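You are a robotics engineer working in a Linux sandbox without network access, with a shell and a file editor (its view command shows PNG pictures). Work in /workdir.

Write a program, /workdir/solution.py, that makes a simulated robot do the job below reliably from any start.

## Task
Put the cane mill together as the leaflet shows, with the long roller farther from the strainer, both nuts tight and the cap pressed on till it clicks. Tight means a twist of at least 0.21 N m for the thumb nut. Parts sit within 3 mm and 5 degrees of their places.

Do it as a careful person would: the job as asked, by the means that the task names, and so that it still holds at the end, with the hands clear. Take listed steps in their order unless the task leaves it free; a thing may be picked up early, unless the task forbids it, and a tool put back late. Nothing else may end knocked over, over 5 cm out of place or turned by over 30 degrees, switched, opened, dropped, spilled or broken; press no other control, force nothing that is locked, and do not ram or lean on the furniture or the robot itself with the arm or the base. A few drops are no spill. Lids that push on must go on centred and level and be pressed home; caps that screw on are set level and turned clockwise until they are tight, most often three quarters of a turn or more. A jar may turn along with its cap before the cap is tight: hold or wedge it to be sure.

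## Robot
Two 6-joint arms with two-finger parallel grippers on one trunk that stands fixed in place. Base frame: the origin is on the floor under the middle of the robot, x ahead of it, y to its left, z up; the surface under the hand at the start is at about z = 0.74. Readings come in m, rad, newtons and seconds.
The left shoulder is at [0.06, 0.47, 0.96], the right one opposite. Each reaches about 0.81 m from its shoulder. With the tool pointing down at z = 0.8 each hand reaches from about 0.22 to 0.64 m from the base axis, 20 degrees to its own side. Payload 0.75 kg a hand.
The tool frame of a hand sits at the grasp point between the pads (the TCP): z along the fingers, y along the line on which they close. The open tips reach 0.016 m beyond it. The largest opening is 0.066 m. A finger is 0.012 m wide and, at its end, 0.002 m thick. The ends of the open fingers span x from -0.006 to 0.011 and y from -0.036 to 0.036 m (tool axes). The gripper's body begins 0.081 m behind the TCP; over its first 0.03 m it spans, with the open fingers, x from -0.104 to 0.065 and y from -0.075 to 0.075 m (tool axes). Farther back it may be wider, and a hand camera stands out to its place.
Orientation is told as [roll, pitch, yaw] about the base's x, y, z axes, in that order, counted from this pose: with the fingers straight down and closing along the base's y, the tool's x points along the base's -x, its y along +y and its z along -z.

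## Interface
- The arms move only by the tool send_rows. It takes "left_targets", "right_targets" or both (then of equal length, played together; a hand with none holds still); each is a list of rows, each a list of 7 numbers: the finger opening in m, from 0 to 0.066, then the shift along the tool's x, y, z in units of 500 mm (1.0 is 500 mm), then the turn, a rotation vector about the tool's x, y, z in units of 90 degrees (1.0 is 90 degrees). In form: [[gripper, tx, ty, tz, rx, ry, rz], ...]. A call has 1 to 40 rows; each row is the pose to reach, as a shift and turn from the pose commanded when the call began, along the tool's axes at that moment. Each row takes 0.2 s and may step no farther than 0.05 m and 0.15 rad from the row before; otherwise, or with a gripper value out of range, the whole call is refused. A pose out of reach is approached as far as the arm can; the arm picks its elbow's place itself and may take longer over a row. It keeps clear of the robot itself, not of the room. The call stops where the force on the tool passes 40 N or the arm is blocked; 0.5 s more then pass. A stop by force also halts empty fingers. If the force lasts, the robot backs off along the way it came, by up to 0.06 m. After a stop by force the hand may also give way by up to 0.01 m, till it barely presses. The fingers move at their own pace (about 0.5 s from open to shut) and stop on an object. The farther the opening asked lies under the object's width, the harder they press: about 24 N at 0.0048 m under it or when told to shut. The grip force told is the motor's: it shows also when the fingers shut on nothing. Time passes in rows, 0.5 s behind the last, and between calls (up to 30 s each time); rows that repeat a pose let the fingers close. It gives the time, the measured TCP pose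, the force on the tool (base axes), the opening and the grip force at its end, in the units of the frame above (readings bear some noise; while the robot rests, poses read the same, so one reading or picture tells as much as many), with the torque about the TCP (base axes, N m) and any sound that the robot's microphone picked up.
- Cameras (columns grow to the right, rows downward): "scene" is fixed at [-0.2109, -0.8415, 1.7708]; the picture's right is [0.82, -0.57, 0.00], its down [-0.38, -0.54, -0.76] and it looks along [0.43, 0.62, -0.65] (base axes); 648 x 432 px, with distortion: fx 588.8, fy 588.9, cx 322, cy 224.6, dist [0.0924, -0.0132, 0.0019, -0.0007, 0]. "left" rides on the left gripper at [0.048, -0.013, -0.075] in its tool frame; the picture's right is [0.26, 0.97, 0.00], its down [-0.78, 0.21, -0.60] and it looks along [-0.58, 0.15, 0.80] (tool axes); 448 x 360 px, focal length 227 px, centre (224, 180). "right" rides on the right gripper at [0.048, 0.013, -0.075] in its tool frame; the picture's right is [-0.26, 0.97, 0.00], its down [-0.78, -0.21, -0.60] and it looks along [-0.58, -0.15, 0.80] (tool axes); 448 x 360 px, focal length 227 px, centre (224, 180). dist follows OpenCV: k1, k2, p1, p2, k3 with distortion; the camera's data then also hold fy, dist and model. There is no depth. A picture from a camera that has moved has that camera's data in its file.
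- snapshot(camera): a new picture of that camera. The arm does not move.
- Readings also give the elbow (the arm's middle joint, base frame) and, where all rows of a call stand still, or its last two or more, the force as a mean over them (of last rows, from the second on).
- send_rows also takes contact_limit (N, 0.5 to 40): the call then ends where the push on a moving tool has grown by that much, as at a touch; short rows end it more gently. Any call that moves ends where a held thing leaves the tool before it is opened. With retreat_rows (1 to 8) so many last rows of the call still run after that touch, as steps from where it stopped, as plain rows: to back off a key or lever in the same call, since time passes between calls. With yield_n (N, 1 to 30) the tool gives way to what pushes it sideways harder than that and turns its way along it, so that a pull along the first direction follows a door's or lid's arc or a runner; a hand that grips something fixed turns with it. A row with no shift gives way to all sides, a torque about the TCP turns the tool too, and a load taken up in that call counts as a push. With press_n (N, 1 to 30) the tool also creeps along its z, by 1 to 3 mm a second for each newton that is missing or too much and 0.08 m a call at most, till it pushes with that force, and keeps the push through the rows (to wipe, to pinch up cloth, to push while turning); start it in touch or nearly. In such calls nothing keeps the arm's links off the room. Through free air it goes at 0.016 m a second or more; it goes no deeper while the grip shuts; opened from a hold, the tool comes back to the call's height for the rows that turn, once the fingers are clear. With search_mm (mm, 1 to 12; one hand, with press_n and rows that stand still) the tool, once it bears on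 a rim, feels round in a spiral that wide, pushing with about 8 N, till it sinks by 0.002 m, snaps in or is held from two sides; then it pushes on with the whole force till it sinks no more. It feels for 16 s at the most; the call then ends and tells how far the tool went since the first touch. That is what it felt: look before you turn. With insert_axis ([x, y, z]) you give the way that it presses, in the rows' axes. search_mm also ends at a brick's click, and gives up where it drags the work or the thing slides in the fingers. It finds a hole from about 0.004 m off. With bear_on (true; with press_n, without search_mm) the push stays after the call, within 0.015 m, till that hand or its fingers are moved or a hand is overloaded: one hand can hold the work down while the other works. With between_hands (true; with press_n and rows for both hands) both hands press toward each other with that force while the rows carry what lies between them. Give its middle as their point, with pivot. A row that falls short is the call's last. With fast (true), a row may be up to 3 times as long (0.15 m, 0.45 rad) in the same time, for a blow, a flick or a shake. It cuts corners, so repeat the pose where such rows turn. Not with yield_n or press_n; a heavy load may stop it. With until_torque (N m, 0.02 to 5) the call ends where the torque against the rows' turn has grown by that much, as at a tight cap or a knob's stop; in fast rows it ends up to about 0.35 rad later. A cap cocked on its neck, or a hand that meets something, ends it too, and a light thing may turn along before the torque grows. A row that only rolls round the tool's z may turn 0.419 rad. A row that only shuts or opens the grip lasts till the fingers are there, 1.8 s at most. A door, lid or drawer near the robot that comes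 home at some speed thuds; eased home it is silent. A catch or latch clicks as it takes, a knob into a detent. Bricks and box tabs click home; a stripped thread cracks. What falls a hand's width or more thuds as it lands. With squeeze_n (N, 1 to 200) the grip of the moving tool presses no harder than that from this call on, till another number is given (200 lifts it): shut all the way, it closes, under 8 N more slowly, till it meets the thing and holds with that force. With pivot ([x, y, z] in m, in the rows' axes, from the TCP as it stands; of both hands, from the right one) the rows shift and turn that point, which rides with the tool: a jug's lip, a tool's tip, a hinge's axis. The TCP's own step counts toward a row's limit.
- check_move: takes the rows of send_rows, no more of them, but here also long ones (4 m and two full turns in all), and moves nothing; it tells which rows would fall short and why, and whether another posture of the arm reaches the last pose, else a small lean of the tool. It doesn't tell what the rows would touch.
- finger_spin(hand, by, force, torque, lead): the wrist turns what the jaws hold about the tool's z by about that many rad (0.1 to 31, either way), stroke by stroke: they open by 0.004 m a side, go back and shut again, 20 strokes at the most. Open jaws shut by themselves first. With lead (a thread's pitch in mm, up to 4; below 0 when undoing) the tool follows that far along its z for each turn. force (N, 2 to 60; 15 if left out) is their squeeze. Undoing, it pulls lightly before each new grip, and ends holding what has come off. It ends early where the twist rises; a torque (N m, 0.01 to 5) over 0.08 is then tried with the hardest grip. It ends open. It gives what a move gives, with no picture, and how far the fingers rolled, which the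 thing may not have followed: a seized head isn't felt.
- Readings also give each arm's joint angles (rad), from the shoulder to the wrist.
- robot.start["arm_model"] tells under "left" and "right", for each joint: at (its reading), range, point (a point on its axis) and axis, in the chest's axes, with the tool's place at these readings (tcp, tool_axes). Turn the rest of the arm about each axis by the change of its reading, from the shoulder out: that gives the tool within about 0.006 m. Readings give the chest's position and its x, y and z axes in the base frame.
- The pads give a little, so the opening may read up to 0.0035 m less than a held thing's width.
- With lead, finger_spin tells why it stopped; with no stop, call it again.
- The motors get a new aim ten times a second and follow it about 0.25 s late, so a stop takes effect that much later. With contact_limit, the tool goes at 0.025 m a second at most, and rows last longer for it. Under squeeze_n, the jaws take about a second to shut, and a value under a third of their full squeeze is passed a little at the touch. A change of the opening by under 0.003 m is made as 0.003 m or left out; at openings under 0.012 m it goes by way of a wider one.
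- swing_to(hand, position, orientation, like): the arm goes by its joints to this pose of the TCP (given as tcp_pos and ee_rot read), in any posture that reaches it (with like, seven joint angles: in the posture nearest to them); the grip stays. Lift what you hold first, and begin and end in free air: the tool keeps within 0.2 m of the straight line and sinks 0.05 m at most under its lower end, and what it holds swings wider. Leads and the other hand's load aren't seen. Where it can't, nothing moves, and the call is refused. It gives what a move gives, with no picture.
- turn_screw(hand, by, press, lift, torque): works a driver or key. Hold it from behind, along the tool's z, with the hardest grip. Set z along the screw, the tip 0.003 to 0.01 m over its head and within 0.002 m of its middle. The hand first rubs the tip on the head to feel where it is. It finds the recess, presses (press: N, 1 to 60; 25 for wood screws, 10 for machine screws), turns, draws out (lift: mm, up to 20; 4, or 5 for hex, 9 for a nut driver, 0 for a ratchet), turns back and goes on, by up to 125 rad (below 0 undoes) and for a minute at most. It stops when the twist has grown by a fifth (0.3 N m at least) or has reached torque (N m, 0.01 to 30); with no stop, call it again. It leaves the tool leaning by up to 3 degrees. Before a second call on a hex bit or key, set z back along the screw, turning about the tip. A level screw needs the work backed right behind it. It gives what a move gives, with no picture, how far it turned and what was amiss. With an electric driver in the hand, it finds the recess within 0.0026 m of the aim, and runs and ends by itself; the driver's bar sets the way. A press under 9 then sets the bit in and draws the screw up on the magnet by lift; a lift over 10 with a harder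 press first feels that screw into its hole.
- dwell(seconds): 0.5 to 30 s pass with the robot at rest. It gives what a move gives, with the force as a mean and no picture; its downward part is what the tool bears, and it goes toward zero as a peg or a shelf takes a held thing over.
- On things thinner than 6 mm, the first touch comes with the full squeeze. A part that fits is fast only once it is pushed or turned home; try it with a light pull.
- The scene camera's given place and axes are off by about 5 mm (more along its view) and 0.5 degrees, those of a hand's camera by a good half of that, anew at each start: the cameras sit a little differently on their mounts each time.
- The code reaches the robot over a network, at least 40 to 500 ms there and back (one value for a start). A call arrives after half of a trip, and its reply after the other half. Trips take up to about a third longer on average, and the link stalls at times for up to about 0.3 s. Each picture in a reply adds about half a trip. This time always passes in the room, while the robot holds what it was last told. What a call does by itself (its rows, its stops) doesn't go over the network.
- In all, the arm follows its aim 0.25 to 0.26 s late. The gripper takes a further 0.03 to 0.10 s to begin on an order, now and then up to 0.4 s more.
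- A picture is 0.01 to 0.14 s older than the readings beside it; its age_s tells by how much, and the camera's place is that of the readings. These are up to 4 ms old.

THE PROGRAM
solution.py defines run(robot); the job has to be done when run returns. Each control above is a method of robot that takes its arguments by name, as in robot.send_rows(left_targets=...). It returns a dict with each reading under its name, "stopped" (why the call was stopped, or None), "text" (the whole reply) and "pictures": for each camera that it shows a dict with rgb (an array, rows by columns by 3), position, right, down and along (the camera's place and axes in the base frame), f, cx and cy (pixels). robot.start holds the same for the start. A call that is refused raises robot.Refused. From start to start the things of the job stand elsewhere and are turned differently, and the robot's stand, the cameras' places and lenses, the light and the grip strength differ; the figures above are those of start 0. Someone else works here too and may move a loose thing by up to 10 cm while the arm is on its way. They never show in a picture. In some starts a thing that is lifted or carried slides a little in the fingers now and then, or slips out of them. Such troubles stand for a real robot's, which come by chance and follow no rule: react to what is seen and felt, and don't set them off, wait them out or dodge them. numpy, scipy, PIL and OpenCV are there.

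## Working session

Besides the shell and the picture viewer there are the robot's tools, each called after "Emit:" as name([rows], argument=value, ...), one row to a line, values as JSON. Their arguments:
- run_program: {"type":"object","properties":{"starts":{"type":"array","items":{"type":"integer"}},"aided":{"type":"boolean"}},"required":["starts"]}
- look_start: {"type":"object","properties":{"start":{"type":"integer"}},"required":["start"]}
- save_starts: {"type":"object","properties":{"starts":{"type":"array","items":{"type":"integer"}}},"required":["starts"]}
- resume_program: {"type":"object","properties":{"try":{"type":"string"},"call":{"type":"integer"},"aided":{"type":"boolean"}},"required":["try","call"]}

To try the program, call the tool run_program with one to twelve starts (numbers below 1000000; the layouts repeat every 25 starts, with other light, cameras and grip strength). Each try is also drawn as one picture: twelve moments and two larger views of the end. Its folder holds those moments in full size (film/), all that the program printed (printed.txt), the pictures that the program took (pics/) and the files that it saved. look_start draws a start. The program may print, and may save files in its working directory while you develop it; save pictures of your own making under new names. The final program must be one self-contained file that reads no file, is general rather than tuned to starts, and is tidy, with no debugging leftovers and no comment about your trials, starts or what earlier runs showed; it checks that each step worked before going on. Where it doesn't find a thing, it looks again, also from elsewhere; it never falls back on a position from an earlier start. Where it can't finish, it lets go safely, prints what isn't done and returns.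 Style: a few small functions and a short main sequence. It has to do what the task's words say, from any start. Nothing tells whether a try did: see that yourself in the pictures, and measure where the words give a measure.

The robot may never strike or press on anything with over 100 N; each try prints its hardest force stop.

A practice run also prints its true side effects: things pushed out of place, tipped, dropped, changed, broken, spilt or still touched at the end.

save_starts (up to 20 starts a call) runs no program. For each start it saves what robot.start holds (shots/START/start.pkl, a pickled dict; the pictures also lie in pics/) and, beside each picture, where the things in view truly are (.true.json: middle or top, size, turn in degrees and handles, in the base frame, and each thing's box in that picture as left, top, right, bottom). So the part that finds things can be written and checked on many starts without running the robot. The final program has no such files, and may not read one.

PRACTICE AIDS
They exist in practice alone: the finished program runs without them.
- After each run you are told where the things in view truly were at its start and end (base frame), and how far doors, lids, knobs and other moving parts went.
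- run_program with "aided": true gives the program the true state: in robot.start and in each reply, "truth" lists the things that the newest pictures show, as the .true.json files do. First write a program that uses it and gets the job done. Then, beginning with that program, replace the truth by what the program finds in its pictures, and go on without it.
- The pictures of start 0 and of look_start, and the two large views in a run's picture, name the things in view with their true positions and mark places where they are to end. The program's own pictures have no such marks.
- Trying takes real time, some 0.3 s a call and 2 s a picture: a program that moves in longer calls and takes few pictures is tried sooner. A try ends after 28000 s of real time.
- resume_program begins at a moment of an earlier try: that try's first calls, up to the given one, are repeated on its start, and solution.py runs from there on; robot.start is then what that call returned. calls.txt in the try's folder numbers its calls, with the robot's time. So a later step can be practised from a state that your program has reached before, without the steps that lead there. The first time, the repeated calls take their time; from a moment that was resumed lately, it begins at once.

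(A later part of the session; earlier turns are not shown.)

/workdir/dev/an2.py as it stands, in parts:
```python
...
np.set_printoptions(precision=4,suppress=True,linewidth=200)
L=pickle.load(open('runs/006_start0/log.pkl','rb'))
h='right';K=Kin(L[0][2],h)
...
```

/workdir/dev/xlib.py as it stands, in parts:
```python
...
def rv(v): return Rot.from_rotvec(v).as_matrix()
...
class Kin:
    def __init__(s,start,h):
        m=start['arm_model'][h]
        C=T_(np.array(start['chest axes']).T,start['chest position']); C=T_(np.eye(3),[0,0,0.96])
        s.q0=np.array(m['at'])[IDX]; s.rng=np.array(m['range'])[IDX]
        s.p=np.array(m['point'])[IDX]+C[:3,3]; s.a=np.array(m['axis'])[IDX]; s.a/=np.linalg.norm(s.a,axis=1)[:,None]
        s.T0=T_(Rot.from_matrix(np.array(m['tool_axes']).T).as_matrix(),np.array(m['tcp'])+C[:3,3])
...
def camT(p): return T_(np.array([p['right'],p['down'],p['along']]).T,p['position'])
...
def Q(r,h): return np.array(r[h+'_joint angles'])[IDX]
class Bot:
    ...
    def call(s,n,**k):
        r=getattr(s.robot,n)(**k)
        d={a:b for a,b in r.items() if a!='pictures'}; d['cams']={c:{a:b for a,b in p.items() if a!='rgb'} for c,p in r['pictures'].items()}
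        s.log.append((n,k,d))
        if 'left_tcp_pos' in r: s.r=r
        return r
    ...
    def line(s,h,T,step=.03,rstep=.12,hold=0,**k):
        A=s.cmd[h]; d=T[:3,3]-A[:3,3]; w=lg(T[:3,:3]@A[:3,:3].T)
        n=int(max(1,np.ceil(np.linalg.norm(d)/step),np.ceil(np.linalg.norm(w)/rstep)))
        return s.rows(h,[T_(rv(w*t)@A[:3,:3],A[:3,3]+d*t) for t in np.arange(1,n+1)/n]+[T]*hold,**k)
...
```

View /workdir/v/a.png

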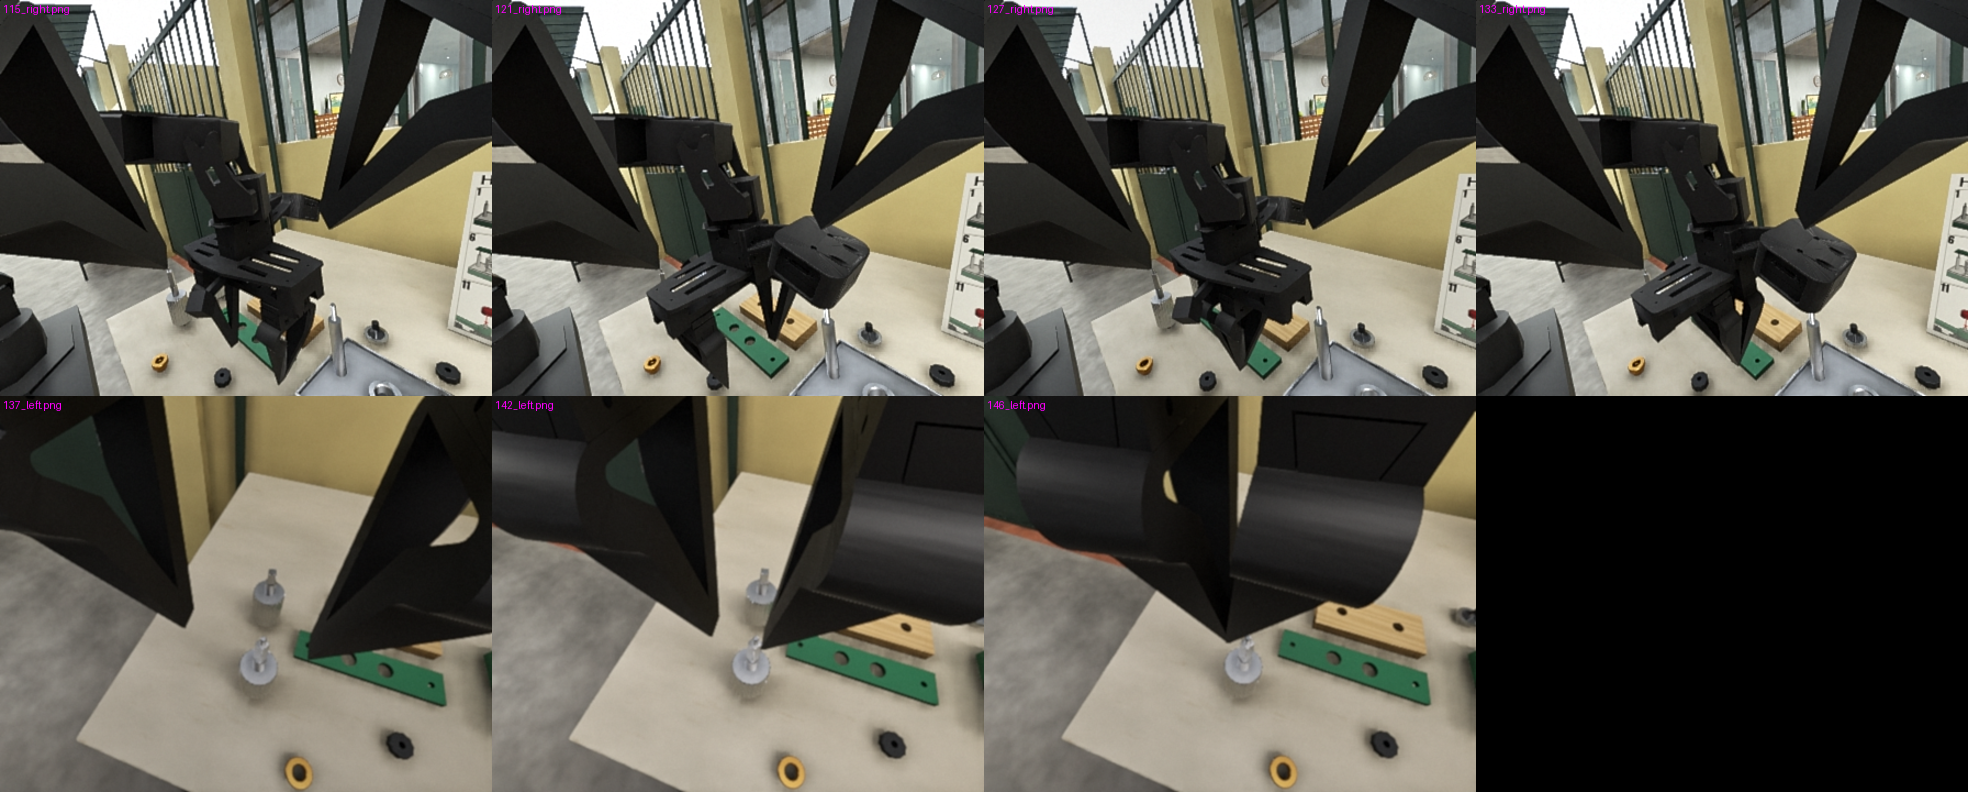

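```bash
cd /workdir
cat > dev/ba.py <<'E'
import sys,json; sys.path.insert(0,'dev')
from xlib import *
from scipy.optimize import least_squares
obs={'024':((0,0),dict(FL=(220,707),FR=(741,566),bFL=(262,757),bFR=(724,622),sL=(419,512),sR=(515,490),pLt=(433,589),pLb=(434,612),pRt=(545,560),pRb=(545,584),dr=(628,552),Rb=(624,484),Rs=(634,343),Rt=(639,296),sp=(674,661))),
'026':((985,0),dict(BL=(1397,386),BR=(1743,481),FR=(1679,745),sL=(1447,459),sR=(1535,487),pLt=(1390,521),pLb=(1394,543),pRt=(1483,563),pRb=(1487,588),dr=(1585,623),Lb=(1364,448),Ls=(1327,316),Lt=(1315,271),Rb=(1666,560),sp=(1536,757))),
'029':((0,792),dict(FL=(387,1241),BL=(569,1202),BR=(791,1534),sL=(520,1289),sR=(549,1363),pLt=(431,1310),pLb=(434,1327),pRt=(443,1391),pRb=(447,1410),dr=(476,1506),Lb=(497,1243),Ls=(482,1119),Lt=(475,1084),Rb=(603,1527),Rs=(603,1361),Rt=(601,1293)))}
names='xf rim deck sx sy sz px py pz dx dy qy qs spx spz top'.split(); p0=[-.06,.045,.04,.01,.025,.055,-.035,.027,.05,-.035,-.075,.09,.135,-.08,.02,.161]
def pts(p):
    xf,rim,deck,sx,sy,sz,px,py,pz,dx,dy,qy,qs,spx,spz,top=p; W=.116; xb=.078
    return dict(FL=(xf,W,rim),FR=(xf,-W,rim),BL=(xb,W,rim),BR=(xb,-W,rim),bFL=(xf+.001,W-.001,0),bFR=(xf+.001,-W+.001,0),sL=(sx,sy,sz),sR=(sx,-sy,sz),pLt=(px,py,pz),pRt=(px,-py,pz),pLb=(px,py,deck),pRb=(px,-py,deck),dr=(dx,dy,deck),Lb=(sx,qy,deck),Rb=(sx,-qy,deck),Ls=(sx,qy,qs),Rs=(sx,-qy,qs),Lt=(sx,qy,top),Rt=(sx,-qy,top),sp=(spx,dy,spz))
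C={k:camT(json.load(open(f'runs/004_start0/pics/{k}_right.json'))) for k in obs}
def res(x):
    P=pts(x[:16]); r=[]
    for i,(k,(o,O)) in enumerate(obs.items()):
        d=x[16+6*i:22+6*i]; R=rv(d[3:])@C[k][:3,:3]; t=C[k][:3,3]+d[:3]
        for n,u in O.items():
            X=R.T@(np.array(P[n])+[.452,0,.74]-t); uv=X[:2]/X[2]*227+[224,180]
            r+=list(uv-(np.array([448,360])-(np.array(u)-o)/2.2))
    return np.array(r)
s=least_squares(res,np.r_[p0,np.zeros(18)],loss='soft_l1')
print({n:round(v*1e3,1) for n,v in zip(names,s.x.tolist())},np.std(s.fun)); print(np.round(s.x[16:].reshape(3,6)*1e3,1))
E
python3 dev/ba.py
```

```text
{'xf': -57.5, 'rim': 44.3, 'deck': 37.3, 'sx': 17.8, 'sy': 27.1, 'sz': 53.0, 'px': -33.5, 'py': 27.3, 'pz': 53.1, 'dx': -28.5, 'dy': -73.0, 'qy': 93.9, 'qs': 130.3, 'spx': -76.6, 'spz': 19.0, 'top': 155.2} 0.4891868763471729
[[-8.2 -4.1 -9.1 10.4  4.  12. ]
 [-4.3 -3.1 -6.9  8.6  4.  -4.5]
 [ 0.  -5.2 -6.2 28.4  2.3 -0.7]]
```

```bash
cd /workdir; python3 - <<'E'
import sys; sys.path.insert(0,'dev')
from xlib import *
import glob,cv2
L=pickle.load(open('runs/006_start0/log.pkl','rb'))
print([(i,d['left_gripper_width']) for i,(n,k,d) in enumerate(L) if 108<i<126 and 'left_gripper_width' in d])
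g=sorted(glob.glob('runs/006_start0/pics/*left.png'))
fs=[g[3],g[-4],g[-1]]+['runs/005_start0/pics/036_right.png']
ims=[]
for f in fs:
    a=cv2.imread(f); a=(255*(a/255.)**.5).astype(np.uint8)[120:]; a=cv2.resize(a,None,fx=2.2,fy=2.2,interpolation=cv2.INTER_CUBIC)
    for x in range(0,448,50): cv2.line(a,(int(x*2.2),0),(int(x*2.2),8),(0,0,255)); cv2.putText(a,str(x),(int(x*2.2),20),0,.4,(0,0,255))
    ims.append(a)
cv2.imwrite('v/a.png',np.vstack([np.hstack(ims[:2]),np.hstack(ims[2:])]))
E
```

```text
[(109, 0.0), (110, 0.0), (111, 0.0), (114, 0.0), (115, 0.0496), (117, 0.0347), (119, 0.0195), (121, 0.009), (123, 0.0), (125, 0.0)]
```

View /workdir/v/a.png

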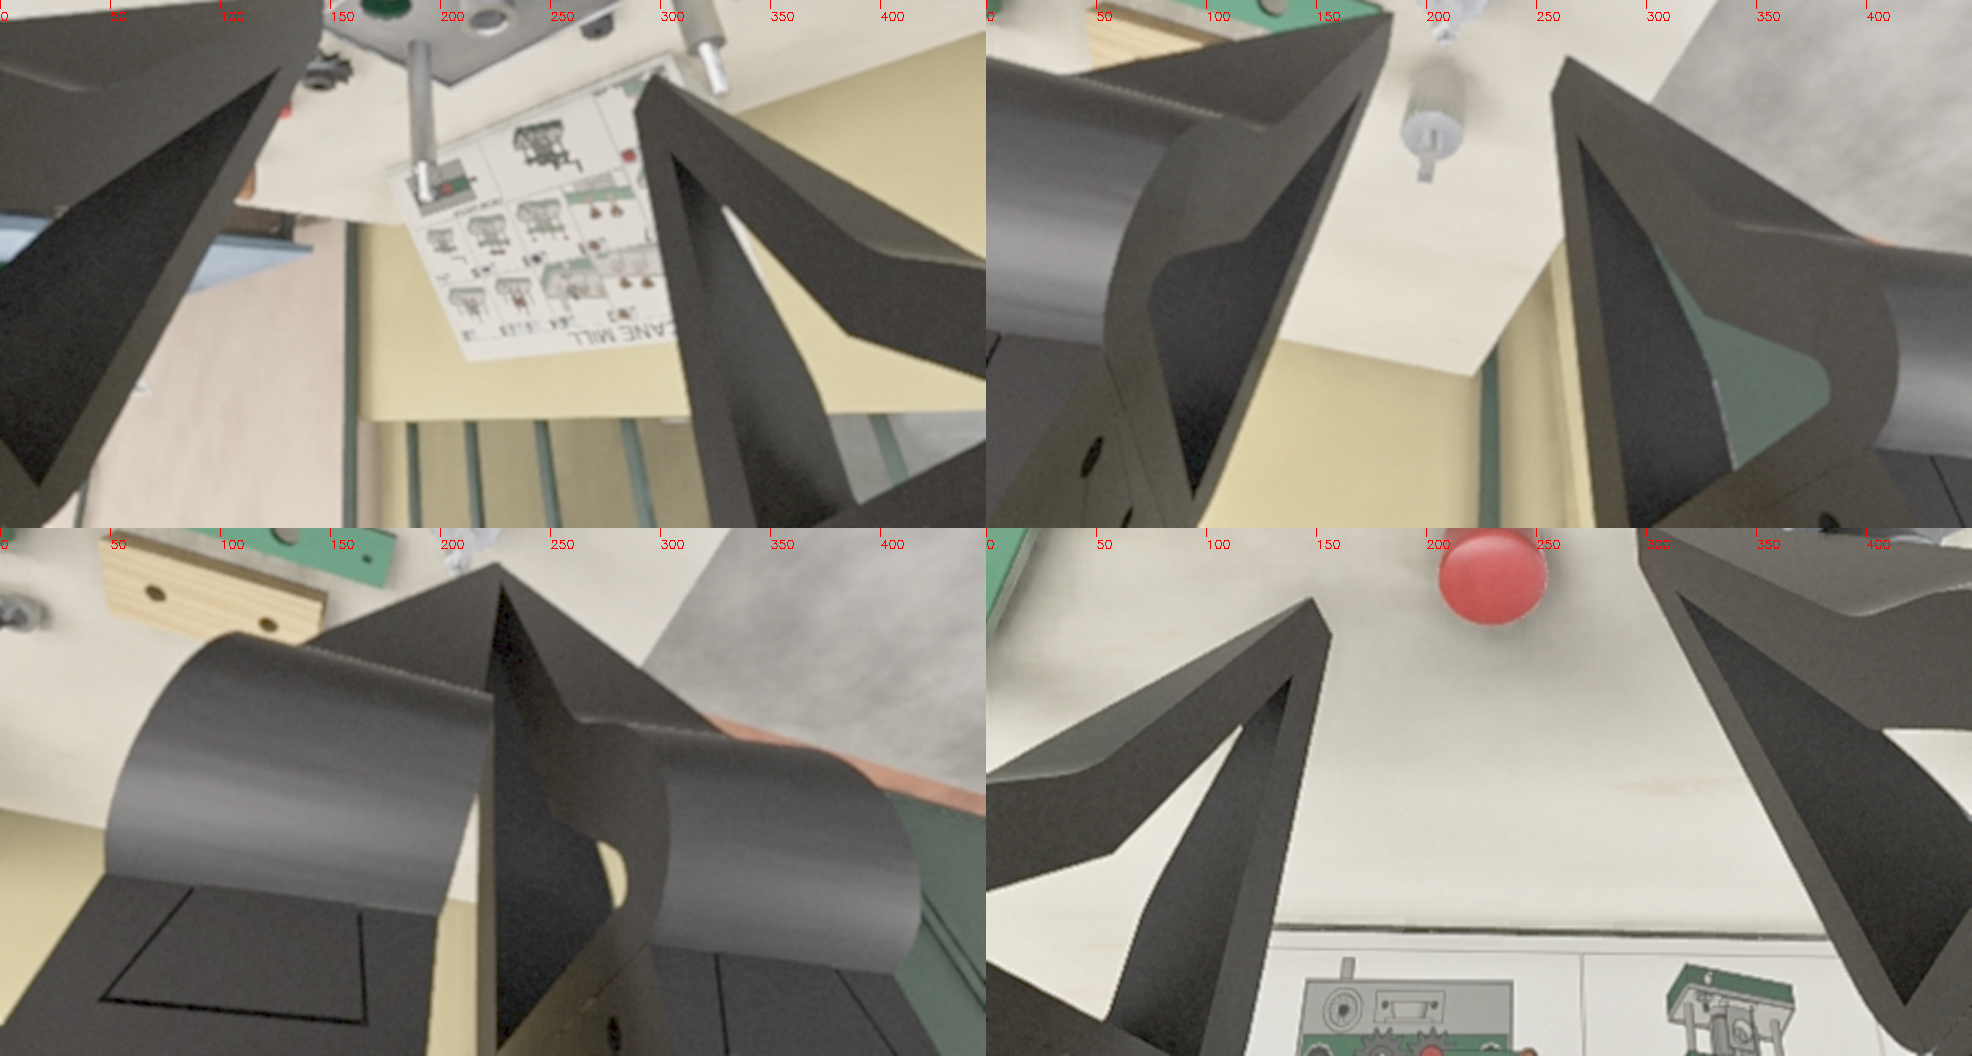

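```bash
mkdir -p /workdir/src; cd /workdir; cat > src/a_geom.py <<'E'
import cv2
import numpy as np
from scipy.spatial.transform import Rotation

# ---------------------------------------------------------------- poses
# Poses are 4 x 4 matrices; lengths are in metres unless a name or a comment says mm.

MM = 1e-3
TABLE_Z = 0.74
UP = np.array([0.0, 0.0, 1.0])
FINGERS_DOWN = np.diag([-1.0, 1.0, -1.0])


def rot(vector):
    return cv2.Rodrigues(np.asarray(vector, float))[0]


def rotvec(matrix):
    return Rotation.from_matrix(matrix[:3, :3]).as_rotvec()


def pose(position=(0, 0, 0), rotation=None, yaw=0.0):
    T = np.eye(4)
    T[:3, :3] = rot(UP * yaw) if rotation is None else rotation
    T[:3, 3] = position
    return T


def inverse(T):
    return pose(-T[:3, :3].T @ T[:3, 3], T[:3, :3].T)


def apply(T, points):
    return np.asarray(points, float) @ T[:3, :3].T + T[:3, 3]


def moved(T, shift=(0, 0, 0), turn=(0, 0, 0)):
    """T shifted, and turned about its own origin, along the world's axes."""
    return pose(T[:3, 3] + shift, rot(turn) @ T[:3, :3])


def difference(A, B):
    """The shift and turn that bring pose B to pose A."""
    return np.r_[A[:3, 3] - B[:3, 3], rotvec(A[:3, :3] @ B[:3, :3].T)]


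def unit(v):
    return v / np.maximum(np.linalg.norm(v, axis=-1, keepdims=True), 1e-12)


def wrap(angle, period=2 * np.pi):
    return (angle + period / 2) % period - period / 2


def yaw_of(T):
    return np.arctan2(T[1, 0] - T[0, 1], T[0, 0] + T[1, 1])


def tilt_of(T):
    return np.arccos(np.clip(T[2, 2], -1, 1))


E
cat > src/b_shape.py <<'E'
# ---------------------------------------------------------------- shapes

class Shape:
    """Edges, each with the normals of the two faces that meet there, and convex solids."""
    PLANES = 14

    def __init__(self, edges=None, solids=None):
        self.edges = np.zeros((0, 4, 3)) if edges is None else edges
        self.solids = np.zeros((0, self.PLANES, 4)) if solids is None else solids

    def __add__(self, other):
        return Shape(np.r_[self.edges, other.edges], np.r_[self.solids, other.solids])

    def at(self, T):
        edges = self.edges @ T[:3, :3].T
        edges[:, :2] += T[:3, 3]
        return Shape(edges, self.solids @ inverse(T))

    def shifted(self, x=0, y=0, z=0):
        return self.at(pose(np.array([x, y, z]) * MM))

    def blind(self):
        """The same solids without edges: they hide things but are not looked for."""
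        return Shape(solids=self.solids)


def polygon(n, phase=0.0):
    angles = phase + 2 * np.pi * np.arange(n) / n
    return np.c_[np.cos(angles), np.sin(angles)]


def rectangle(x0, x1, y0, y1):
    return np.array([[x0, y0], [x1, y0], [x1, y1], [x0, y1]], float)


def faces(outline, levels):
    rings = np.array([np.c_[outline * scale, np.full(len(outline), z)] for scale, z in levels]) * MM
    along = np.roll(rings, -1, 1) - rings
    return rings, unit(np.cross(along[:-1] + along[1:], rings[1:] - rings[:-1]))


def loft(outline, levels, solid=True):
    """An outline (mm) drawn at each (scale, height), from the bottom up."""
    rings, sides = faces(outline, levels)
    lid = np.tile(UP, (1, len(outline), 1))
    normals = np.r_[-lid, sides, lid]
    around = np.stack([rings, np.roll(rings, -1, 1), normals[:-1], normals[1:]], 2)
    upward = np.stack([rings[:-1], rings[1:], np.roll(sides, 1, 1), sides], 2)
    shape = Shape(np.r_[around.reshape(-1, 4, 3), upward.reshape(-1, 4, 3)])
    if solid:
        rings, sides = faces(outline[::max(1, len(outline) // 12)], levels)
        for low, high, side in zip(rings[:-1], rings[1:], sides):
            if high[0, 2] > low[0, 2]:
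                planes = np.r_[np.c_[side, -np.sum(side * low, 1)], [[0, 0, -1, low[0, 2]], [0, 0, 1, -high[0, 2]]]]
                shape += Shape(solids=np.resize(planes, (1, Shape.PLANES, 4)))
    return shape


def turned(*levels):
    """A body of revolution from (radius, height) pairs."""
    return loft(polygon(36), levels)


def block(x0, x1, y0, y1, z0, z1):
    return loft(rectangle(x0, x1, y0, y1), [(1, z0), (1, z1)])


def mouth(outline, z):
    """The rim of a hole in a face that looks up."""
    ring = np.c_[outline, np.full(len(outline), z)] * MM
    up = np.tile(UP, (len(ring), 1))
    return Shape(np.stack([ring, np.roll(ring, -1, 0), up, -up], 1))


def bore(radius, z):
    return mouth(polygon(24) * radius, z)


def hidden(solids, eye, points, margin=0.0007):
    """Whether a solid stands between the eye and each point."""
    covered = np.zeros(len(points), bool)
    rays = (points - eye).astype(np.float32)
    end = 1 - margin / np.linalg.norm(rays, axis=1)
    for planes in solids.astype(np.float32):
        gap = (planes[:, :3] @ eye.astype(np.float32) + planes[:, 3] + 0.0002)[:, None]
        rate = planes[:, :3] @ rays.T
        with np.errstate(divide="ignore", invalid="ignore"):
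            t = -gap / rate
        enter = np.where(rate < 0, t, 0).max(0)
        leave = np.minimum(np.where(rate >= 0, t, 1).min(0), end)
        covered |= enter < leave
    return covered


E
cat > src/d_fit.py <<'E'
# ---------------------------------------------------------------- fitting shapes to pictures

class View:
    """A picture, the pose of its camera and what is known to block its sight."""

    def __init__(self, picture, camera, mask=None):
        self.rgb, self.camera = picture["rgb"], camera
        self.focal = np.array([picture["f"], picture.get("fy", picture["f"])])
        self.centre = np.array([picture["cx"], picture["cy"]]) - 0.5
        if "dist" in picture:
            K = np.array([[self.focal[0], 0, self.centre[0]], [0, self.focal[1], self.centre[1]], [0, 0, 1]])
            self.rgb = cv2.undistort(self.rgb, K, np.asarray(picture["dist"], float))
        self.mask = np.zeros(self.rgb.shape[:2], bool) if mask is None else mask
        smooth = cv2.GaussianBlur(self.rgb.astype(np.float32), (0, 0), 0.7)
        colour = smooth @ np.array([[0.33, 0.8, 0.4], [0.34, -0.8, 0.4], [0.33, 0, -0.8]], np.float32)
        gain = 1 / (25 + 0.5 * cv2.GaussianBlur(colour[..., 0], (0, 0), 6))[..., None]
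        self.slopes = [cv2.Sobel(colour, -1, dx, 1 - dx, scale=1 / 8) * gain for dx in (1, 0)]

    @property
    def eye(self):
        return self.camera[:3, 3]

    def project(self, points):
        local = (points - self.eye) @ self.camera[:3, :3]
        depth = np.maximum(local[..., 2:], 1e-3)
        return local[..., :2] / depth * self.focal + self.centre

    def cast(self, pixels, height):
        """Where the rays through these pixels meet a level plane."""
        flat = (np.asarray(pixels, float) - self.centre) / self.focal
        rays = np.concatenate([flat, np.ones_like(flat[..., :1])], -1) @ self.camera[:3, :3].T
        return self.eye + rays * ((height - self.eye[2]) / np.minimum(rays[..., 2:], -1e-3))

    def shows(self, pixels, border=2):
        size = np.array(self.mask.shape[::-1])
        index = np.clip(np.rint(pixels), 0, size - 1).astype(int)
        return np.all((pixels >= border) & (pixels < size - 1 - border), -1) & ~self.mask[index[..., 1], index[..., 0]]

    def contrast(self, pixels, normals):
        """The strength of an edge across the normals, at rows of pixels."""
        pixels = pixels.astype(np.float32)
        dx, dy = (cv2.remap(s, pixels[..., 0], pixels[..., 1], cv2.INTER_LINEAR) for s in self.slopes)
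        across = np.linalg.norm(dx * normals[:, None, :1] + dy * normals[:, None, 1:], axis=-1)
        along = np.linalg.norm(dy * normals[:, None, :1] - dx * normals[:, None, 1:], axis=-1)
        return np.maximum(across - 0.6 * along, 0)


def outline(shape, view, others=None, spacing=3.0):
    """Points on the edges that the camera can see, their normals in the picture and their edges' numbers."""
    a, b, first, second = shape.edges.transpose(1, 0, 2)
    sight = view.eye - (a + b) / 2
    front = [np.sum(n * sight, 1) > 0 for n in (first, second)]
    sharp = np.sum(first * second, 1) < 0.75
    ahead = np.maximum((a - view.eye) @ view.camera[:3, 2], (b - view.eye) @ view.camera[:3, 2]) > 0.03
    drawn = np.flatnonzero(ahead & ((front[0] != front[1]) | (sharp & front[0])))
    lengths = np.minimum(np.linalg.norm(view.project(b[drawn]) - view.project(a[drawn]), axis=1), 600)
    ends = np.cumsum(lengths)
    marks = np.arange(spacing / 2, ends[-1] if len(ends) else 0, spacing)
    which = np.searchsorted(ends, marks)
    edge = drawn[which]
    points = b[edge] + (a[edge] - b[edge]) * ((ends[which] - marks) / lengths[which])[:, None]
    keep = view.shows(view.project(points)) & ((points - view.eye) @ view.camera[:3, 2] > 0.03)
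    points, edge = points[keep], edge[keep]
    keep = ~hidden(shape.solids if others is None else np.r_[shape.solids, others.solids], view.eye, points)
    points, edge = points[keep], edge[keep]
    step = unit(view.project(points + 1e-4 * unit(b[edge] - a[edge])) - view.project(points))
    return points, step[:, ::-1] * [1, -1], edge


def edge_peaks(view, pixels, normals, reach):
    """The places and strengths of the edges along each normal."""
    steps = np.arange(-reach - 1, reach + 1.1, 0.5)
    rows = pixels[:, None] + normals[:, None] * steps[:, None]
    strength = view.contrast(rows, normals)
    left, mid, right = strength[:, :-2], strength[:, 1:-1], strength[:, 2:]
    peak = (mid > left) & (mid >= right) & (mid > 0.012) & view.shows(rows[:, 1:-1], 1)
    places = steps[1:-1] + 0.25 * (left - right) / np.minimum(left - 2 * mid + right, -1e-9)
    return np.where(peak, places, 0), np.where(peak, mid / (mid + 0.04), 0)


def best_shift(view, pixels, normals, reach):
    """The shift in the picture that lays an outline best on its edges."""
    pick = slice(None, None, max(1, len(pixels) // 160))
    steps = np.arange(-reach, reach + 0.1, 1.5)
    shifts = np.stack(np.meshgrid(steps, steps), -1).reshape(-1, 2)
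    strength = view.contrast(pixels[pick, None] + shifts, normals[pick])
    score = np.mean(strength / (strength + 0.05), 0)
    return shifts[np.argmax(score * (1 - 0.1 * np.sum(shifts ** 2, 1) / reach ** 2))]


def pixel_jacobian(view, points, origin):
    """How the points' pixels move with a shift and a turn about the origin."""
    local = (points - view.eye) @ view.camera[:3, :3]
    axes = view.camera[:3, :3].T
    shift = (axes[:2] - (local[:, :2] / local[:, 2:])[..., None] * axes[2]) * (view.focal / local[:, 2:])[..., None]
    return np.concatenate([shift, np.cross((points - origin)[:, None], shift)], -1)


def fit(shape, guess, views, doubt, others=None, search=0, reaches=(5, 3, 2)):
    """The pose near the guess at which a shape's edges lie on those in the views.

    doubt holds the guess's standard errors (shift, turn), or their covariance. Also gives the
    share of the outline that was found and the number of outline points in sight.
    """
    doubt = np.asarray(doubt, float)
    prior = np.linalg.inv(doubt if doubt.ndim == 2 else np.diag(doubt ** 2))
    T, found, count = guess, 0.0, 0
    for reach in reaches:
        rows = []
        for view in views:
            points, normals, _ = outline(shape.at(T), view, others)
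            if len(points) >= 8:
                pixels = view.project(points)
                shift = best_shift(view, pixels, normals, search) if search else np.zeros(2)
                places, weights = edge_peaks(view, pixels + shift, normals, reach)
                J = np.einsum("ni,nij->nj", normals, pixel_jacobian(view, points, T[:3, 3]))
                rows.append((J, places + (normals @ shift)[:, None], weights, normals @ shift))
        if not rows:
            return T, 0.0, 0
        J, places, weights, expected = (np.concatenate(column) for column in zip(*rows))
        index, offset = np.arange(len(J)), difference(guess, T)
        for width in np.geomspace(0.7 * reach, max(0.2 * reach, 0.7), 6):
            likely = weights * np.exp(-0.5 * ((places - expected[:, None]) / width) ** 2)
            best = likely.argmax(1)
            weighted = J.T * likely[index, best] * 0.5
            step = np.linalg.solve(weighted @ J + prior, weighted @ places[index, best] + prior @ offset)
            expected = J @ step
        T, search = moved(T, step[:3], step[3:]), 0
        found, count = np.mean(np.max(weights * (np.abs(places - expected[:, None]) < 1.0), 1)), len(J)
    return T, found, count


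E
cat > dev/cal.py <<'E'
import sys,json,glob,pickle,time
sys.path.insert(0,'/workdir/dev')
for f in ['a_geom','b_shape','d_fit']: exec(open(f'/workdir/src/{f}.py').read())
from scipy.optimize import least_squares
np.set_printoptions(precision=2,suppress=True,linewidth=200)
def camT(p): return pose(p['position'],Rotation.from_matrix(np.array([p['right'],p['down'],p['along']]).T).as_matrix())
def load(f,openmask=True):
    p=json.load(open(f[:-4]+'.json')); p['rgb']=cv2.imread(f)[...,::-1].copy()
    m=np.zeros(p['rgb'].shape[:2],np.uint8)
    if 'scene' not in f and openmask:
        polys=[np.array([[0,110],[155,108],[156,140],[45,360],[0,360]]),np.array([[448,222],[300,142],[280,168],[312,360],[448,360]])]
        if 'right' in f: polys=[np.c_[447-q[:,0],q[:,1]] for q in polys]
        cv2.fillPoly(m,polys,1)
    v=View(p,camT(p),m>0); v.file=f; return v
def draw(v,shapes,scale=2,crop=None,others=None,gam=1):
    a=cv2.resize((255*(v.rgb[...,::-1]/255.)**gam).astype(np.uint8),None,fx=scale,fy=scale,interpolation=cv2.INTER_CUBIC); U=[]
    for s in shapes:
        P,_,_=outline(s,v,others,spacing=2); u=(v.project(P)+.5)*scale-.5; U.append(u)
        for x,y in u: cv2.circle(a,(int(x*16),int(y*16)),12,(255,0,255),-1,cv2.LINE_AA,4)
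    if crop:
        U=np.concatenate(U); c=((U.min(0)+U.max(0))/2) if len(U) else np.array([0,0]); a=cv2.getRectSubPix(a,(crop,crop),(int(c[0]),int(c[1])))
    a=a[::-1,::-1].copy() if 'scene' not in getattr(v,'file','') else a
    cv2.putText(a,getattr(v,'file','')[-13:-4],(3,12),0,.4,(0,0,255)); return a
def sheet(ims,cols,out='/workdir/v/a.png'):
    h=max(a.shape[0] for a in ims);w=max(a.shape[1] for a in ims)
    S=np.zeros((h*((len(ims)+cols-1)//cols),w*cols,3),np.uint8)
    for i,a in enumerate(ims): S[i//cols*h:i//cols*h+a.shape[0],i%cols*w:i%cols*w+a.shape[1]]=a
    cv2.imwrite(out,S)
def shapefit(make,P,free,items,doubt,rounds=3,reach=2):
    """items: list of [view,T,guess]"""
    doubt=np.array(doubt)
    for rd in range(rounds):
        S=make(**P); dS=[(make(**{**P,k:P[k]+.05}).edges-S.edges)/.05 for k in free]
        H=np.eye(len(free))*1.0; g=np.zeros(len(free)); Q=[]
        for it in items:
            v,T,G=it; T,f,c=fit(S,T,[v],doubt,reaches=(reach+1,reach)); it[1]=T; Q.append(f)
            ST=S.at(T); pts,n,e=outline(ST,v,spacing=2)
            if len(pts)<10: continue
            pl,w=edge_peaks(v,v.project(pts),n,reach); lk=w*np.exp(-.5*(pl/(.5*reach))**2); b=lk.argmax(1); i=np.arange(len(b)); r=pl[i,b]; w=lk[i,b]
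            J=np.einsum('ni,nij->nj',n,pixel_jacobian(v,pts,T[:3,3]))
            t=(np.linalg.norm(pts-ST.edges[e,0],axis=1)/np.linalg.norm(ST.edges[e,1]-ST.edges[e,0],axis=1))[:,None]
            K=np.array([np.sum(J[:,:3]*((d[e,0]*(1-t)+d[e,1]*t)@T[:3,:3].T),1) for d in dS]).T
            Pr=np.diag(1/doubt**2)*2; A=J.T*w@J+Pr; B=J.T*w@K; gj=J.T*w@r+Pr@difference(G,T)
            H+=K.T*w@K-B.T@np.linalg.solve(A,B); g+=K.T*w@r-B.T@np.linalg.solve(A,gj)
        d=np.linalg.solve(H,g)
        for k,x in zip(free,d): P[k]=round(float(P[k]+1.3*x),2)
    print(P,'found',np.round(np.mean(Q),3))
    return P
E
cat > dev/cbase.py <<'E'
from cal import *
def base(xf,xb,W,rim,skirt,deck,wall,sx,sy,sz,sr,sb,px,py,pz,pr,dx,dy,dr,qy,qs,qr,tr,top,inset,spz,spr,spx):
    s=block(xf+inset,xb-inset,-W+inset,W-inset,0,skirt)+block(xf,xb,-W,W,skirt,deck).blind()
    s+=loft(rectangle(xf,xb,-W,W),[(1,skirt),(1,rim)],solid=False)
    for b in (block(xf,xf+wall,-W,W,deck,rim),block(xb-wall,xb,-W,W,deck,rim),block(xf,xb,-W,-W+wall,deck,rim),block(xf,xb,W-wall,W,deck,rim)): s+=b.blind()
    s+=bore(dr,deck).shifted(dx,dy)
    for k in(1,-1):
        s+=(turned((sr,deck),(sr,sz))+bore(sb,sz)).shifted(sx,k*sy)
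        s+=turned((pr,deck),(pr,pz-2),(pr*.5,pz)).shifted(px,k*py)
        s+=turned((qr,deck),(qr,qs),(tr,qs),(tr,top-1),(tr-1,top)).shifted(sx,k*qy)
    s+=turned((spr,-xf),(spr,-spx)).at(pose([0,dy*MM,spz*MM],rot([0,-np.pi/2,0])))
    return s
P=dict(xf=-57.5,xb=78,W=116,rim=44.3,skirt=35,deck=37.3,wall=2,sx=17.8,sy=27.1,sz=53,sr=18,sb=12,px=-33.5,py=27.3,pz=53,pr=2.8,dx=-28.5,dy=-73,dr=18,qy=94,qs=130.3,qr=8,tr=4,top=156,inset=1,spz=19,spr=6,spx=-78)
if __name__=='__main__':
    items=[]
    S=base(**P)
    for s,B in((0,(.452,0)),(1,(.502,0)),(8,(.402,.1))):
        fs=sorted(glob.glob(f'runs/006_start{s}/pics/*t.png'))[2:46]
        for f in fs:
            v=load(f); G=pose([*B,.74]); t=time.time()
            T,q,c=fit(S,G,[v],[.015]*3+[.04]*3,search=25,reaches=(8,6,4,2))
            if len(items)%11==0: print(f[-20:],round(q,2),c,difference(T,G)*1e3,round(time.time()-t,2))
            items.append([v,T,G,q])
    good=[i[:3] for i in items if i[3]>np.median([j[3] for j in items])*.85]; print(len(good),len(items))
    free=[k for k in P if k not in('W','xb','wall')]
    for r in(3,2,2): P=shapefit(base,P,free,good[::2],[.05]*3+[.1]*3,reach=r)
    S=base(**P)
    sheet([draw(v,[S.at(T)],3,crop=660) for v,T,G in good[::2][::9][:6]],3)
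E
time python3 dev/cbase.py
```

```text
t0/pics/005_left.png 0.47 537 [ -4.84   7.5   -6.77  25.47  -4.76 -71.04] 0.14
t0/pics/031_left.png 0.51 420 [  1.39   9.07  -4.43  38.1    6.07 -69.63] 0.05
0/pics/059_right.png 0.56 515 [  8.18  -5.02   1.68 -10.66  -3.94 -10.25] 0.06
0/pics/085_right.png 0.62 635 [ -0.9    0.86   0.54 -28.52  -1.44  10.31] 0.06
t1/pics/005_left.png 0.45 551 [ -5.25   2.05   1.01 -19.85  35.63  15.25] 0.05
t1/pics/030_left.png 0.43 541 [-7.8   5.1  -0.22 11.67 49.73 36.38] 0.05
1/pics/056_right.png 0.57 669 [  0.07   5.99   0.29  23.78  33.14 -51.15] 0.09
1/pics/081_right.png 0.52 676 [  4.55   6.     4.63  19.21  24.13 -54.39] 0.05
t8/pics/005_left.png 0.52 530 [  5.01  -1.14  -8.08  12.99 -37.98 -35.18] 0.05
t8/pics/032_left.png 0.55 620 [ 17.78   9.19  -2.68  55.64 -23.47 -26.55] 0.06
8/pics/059_right.png 0.65 614 [ -6.62 -10.7   -2.24  -5.59  53.46 -32.77] 0.09
8/pics/084_right.png 0.59 610 [-1.51 -1.8  12.2  21.86 30.82 -8.8 ] 0.09
109 132
{'xf': -57.26, 'xb': 78, 'W': 116, 'rim': 46.17, 'skirt': 36.34, 'deck': 40.94, 'wall': 2, 'sx': 18.43, 'sy': 27.3, 'sz': 55.11, 'sr': 19.16, 'sb': 13.02, 'px': -32.98, 'py': 27.45, 'pz': 55.47, 'pr': 2.76, 'dx': -28.44, 'dy': -72.94, 'dr': 17.08, 'qy': 93.38, 'qs': 134.57, 'qr': 8.97, 'tr': 3.79, 'top': 159.79, 'inset': 1.02, 'spz': 26.02, 'spr': 4.97, 'spx': -79.24} found 0.675
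{'xf': -57.44, 'xb': 78, 'W': 116, 'rim': 46.6, 'skirt': 36.47, 'deck': 41.38, 'wall': 2, 'sx': 18.47, 'sy': 27.42, 'sz': 56.09, 'sr': 19.29, 'sb': 13.44, 'px': -33.17, 'py': 27.52, 'pz': 56.29, 'pr': 2.82, 'dx': -28.54, 'dy': -73.08, 'dr': 17.11, 'qy': 93.57, 'qs': 135.22, 'qr': 8.99, 'tr': 3.87, 'top': 160.56, 'inset': 1.0, 'spz': 26.93, 'spr': 4.9, 'spx': -79.48} found 0.688
{'xf': -57.4, 'xb': 78, 'W': 116, 'rim': 46.45, 'skirt': 36.22, 'deck': 41.02, 'wall': 2, 'sx': 18.66, 'sy': 27.46, 'sz': 55.73, 'sr': 19.31, 'sb': 13.46, 'px': -33.07, 'py': 27.54, 'pz': 55.99, 'pr': 2.84, 'dx': -28.42, 'dy': -73.2, 'dr': 17.14, 'qy': 93.7, 'qs': 135.03, 'qr': 9.01, 'tr': 3.88, 'top': 160.39, 'inset': 0.84, 'spz': 26.69, 'spr': 4.9, 'spx': -79.4} found 0.688
real	0m21.932s
user	0m15.749s
sys	0m1.629s
```

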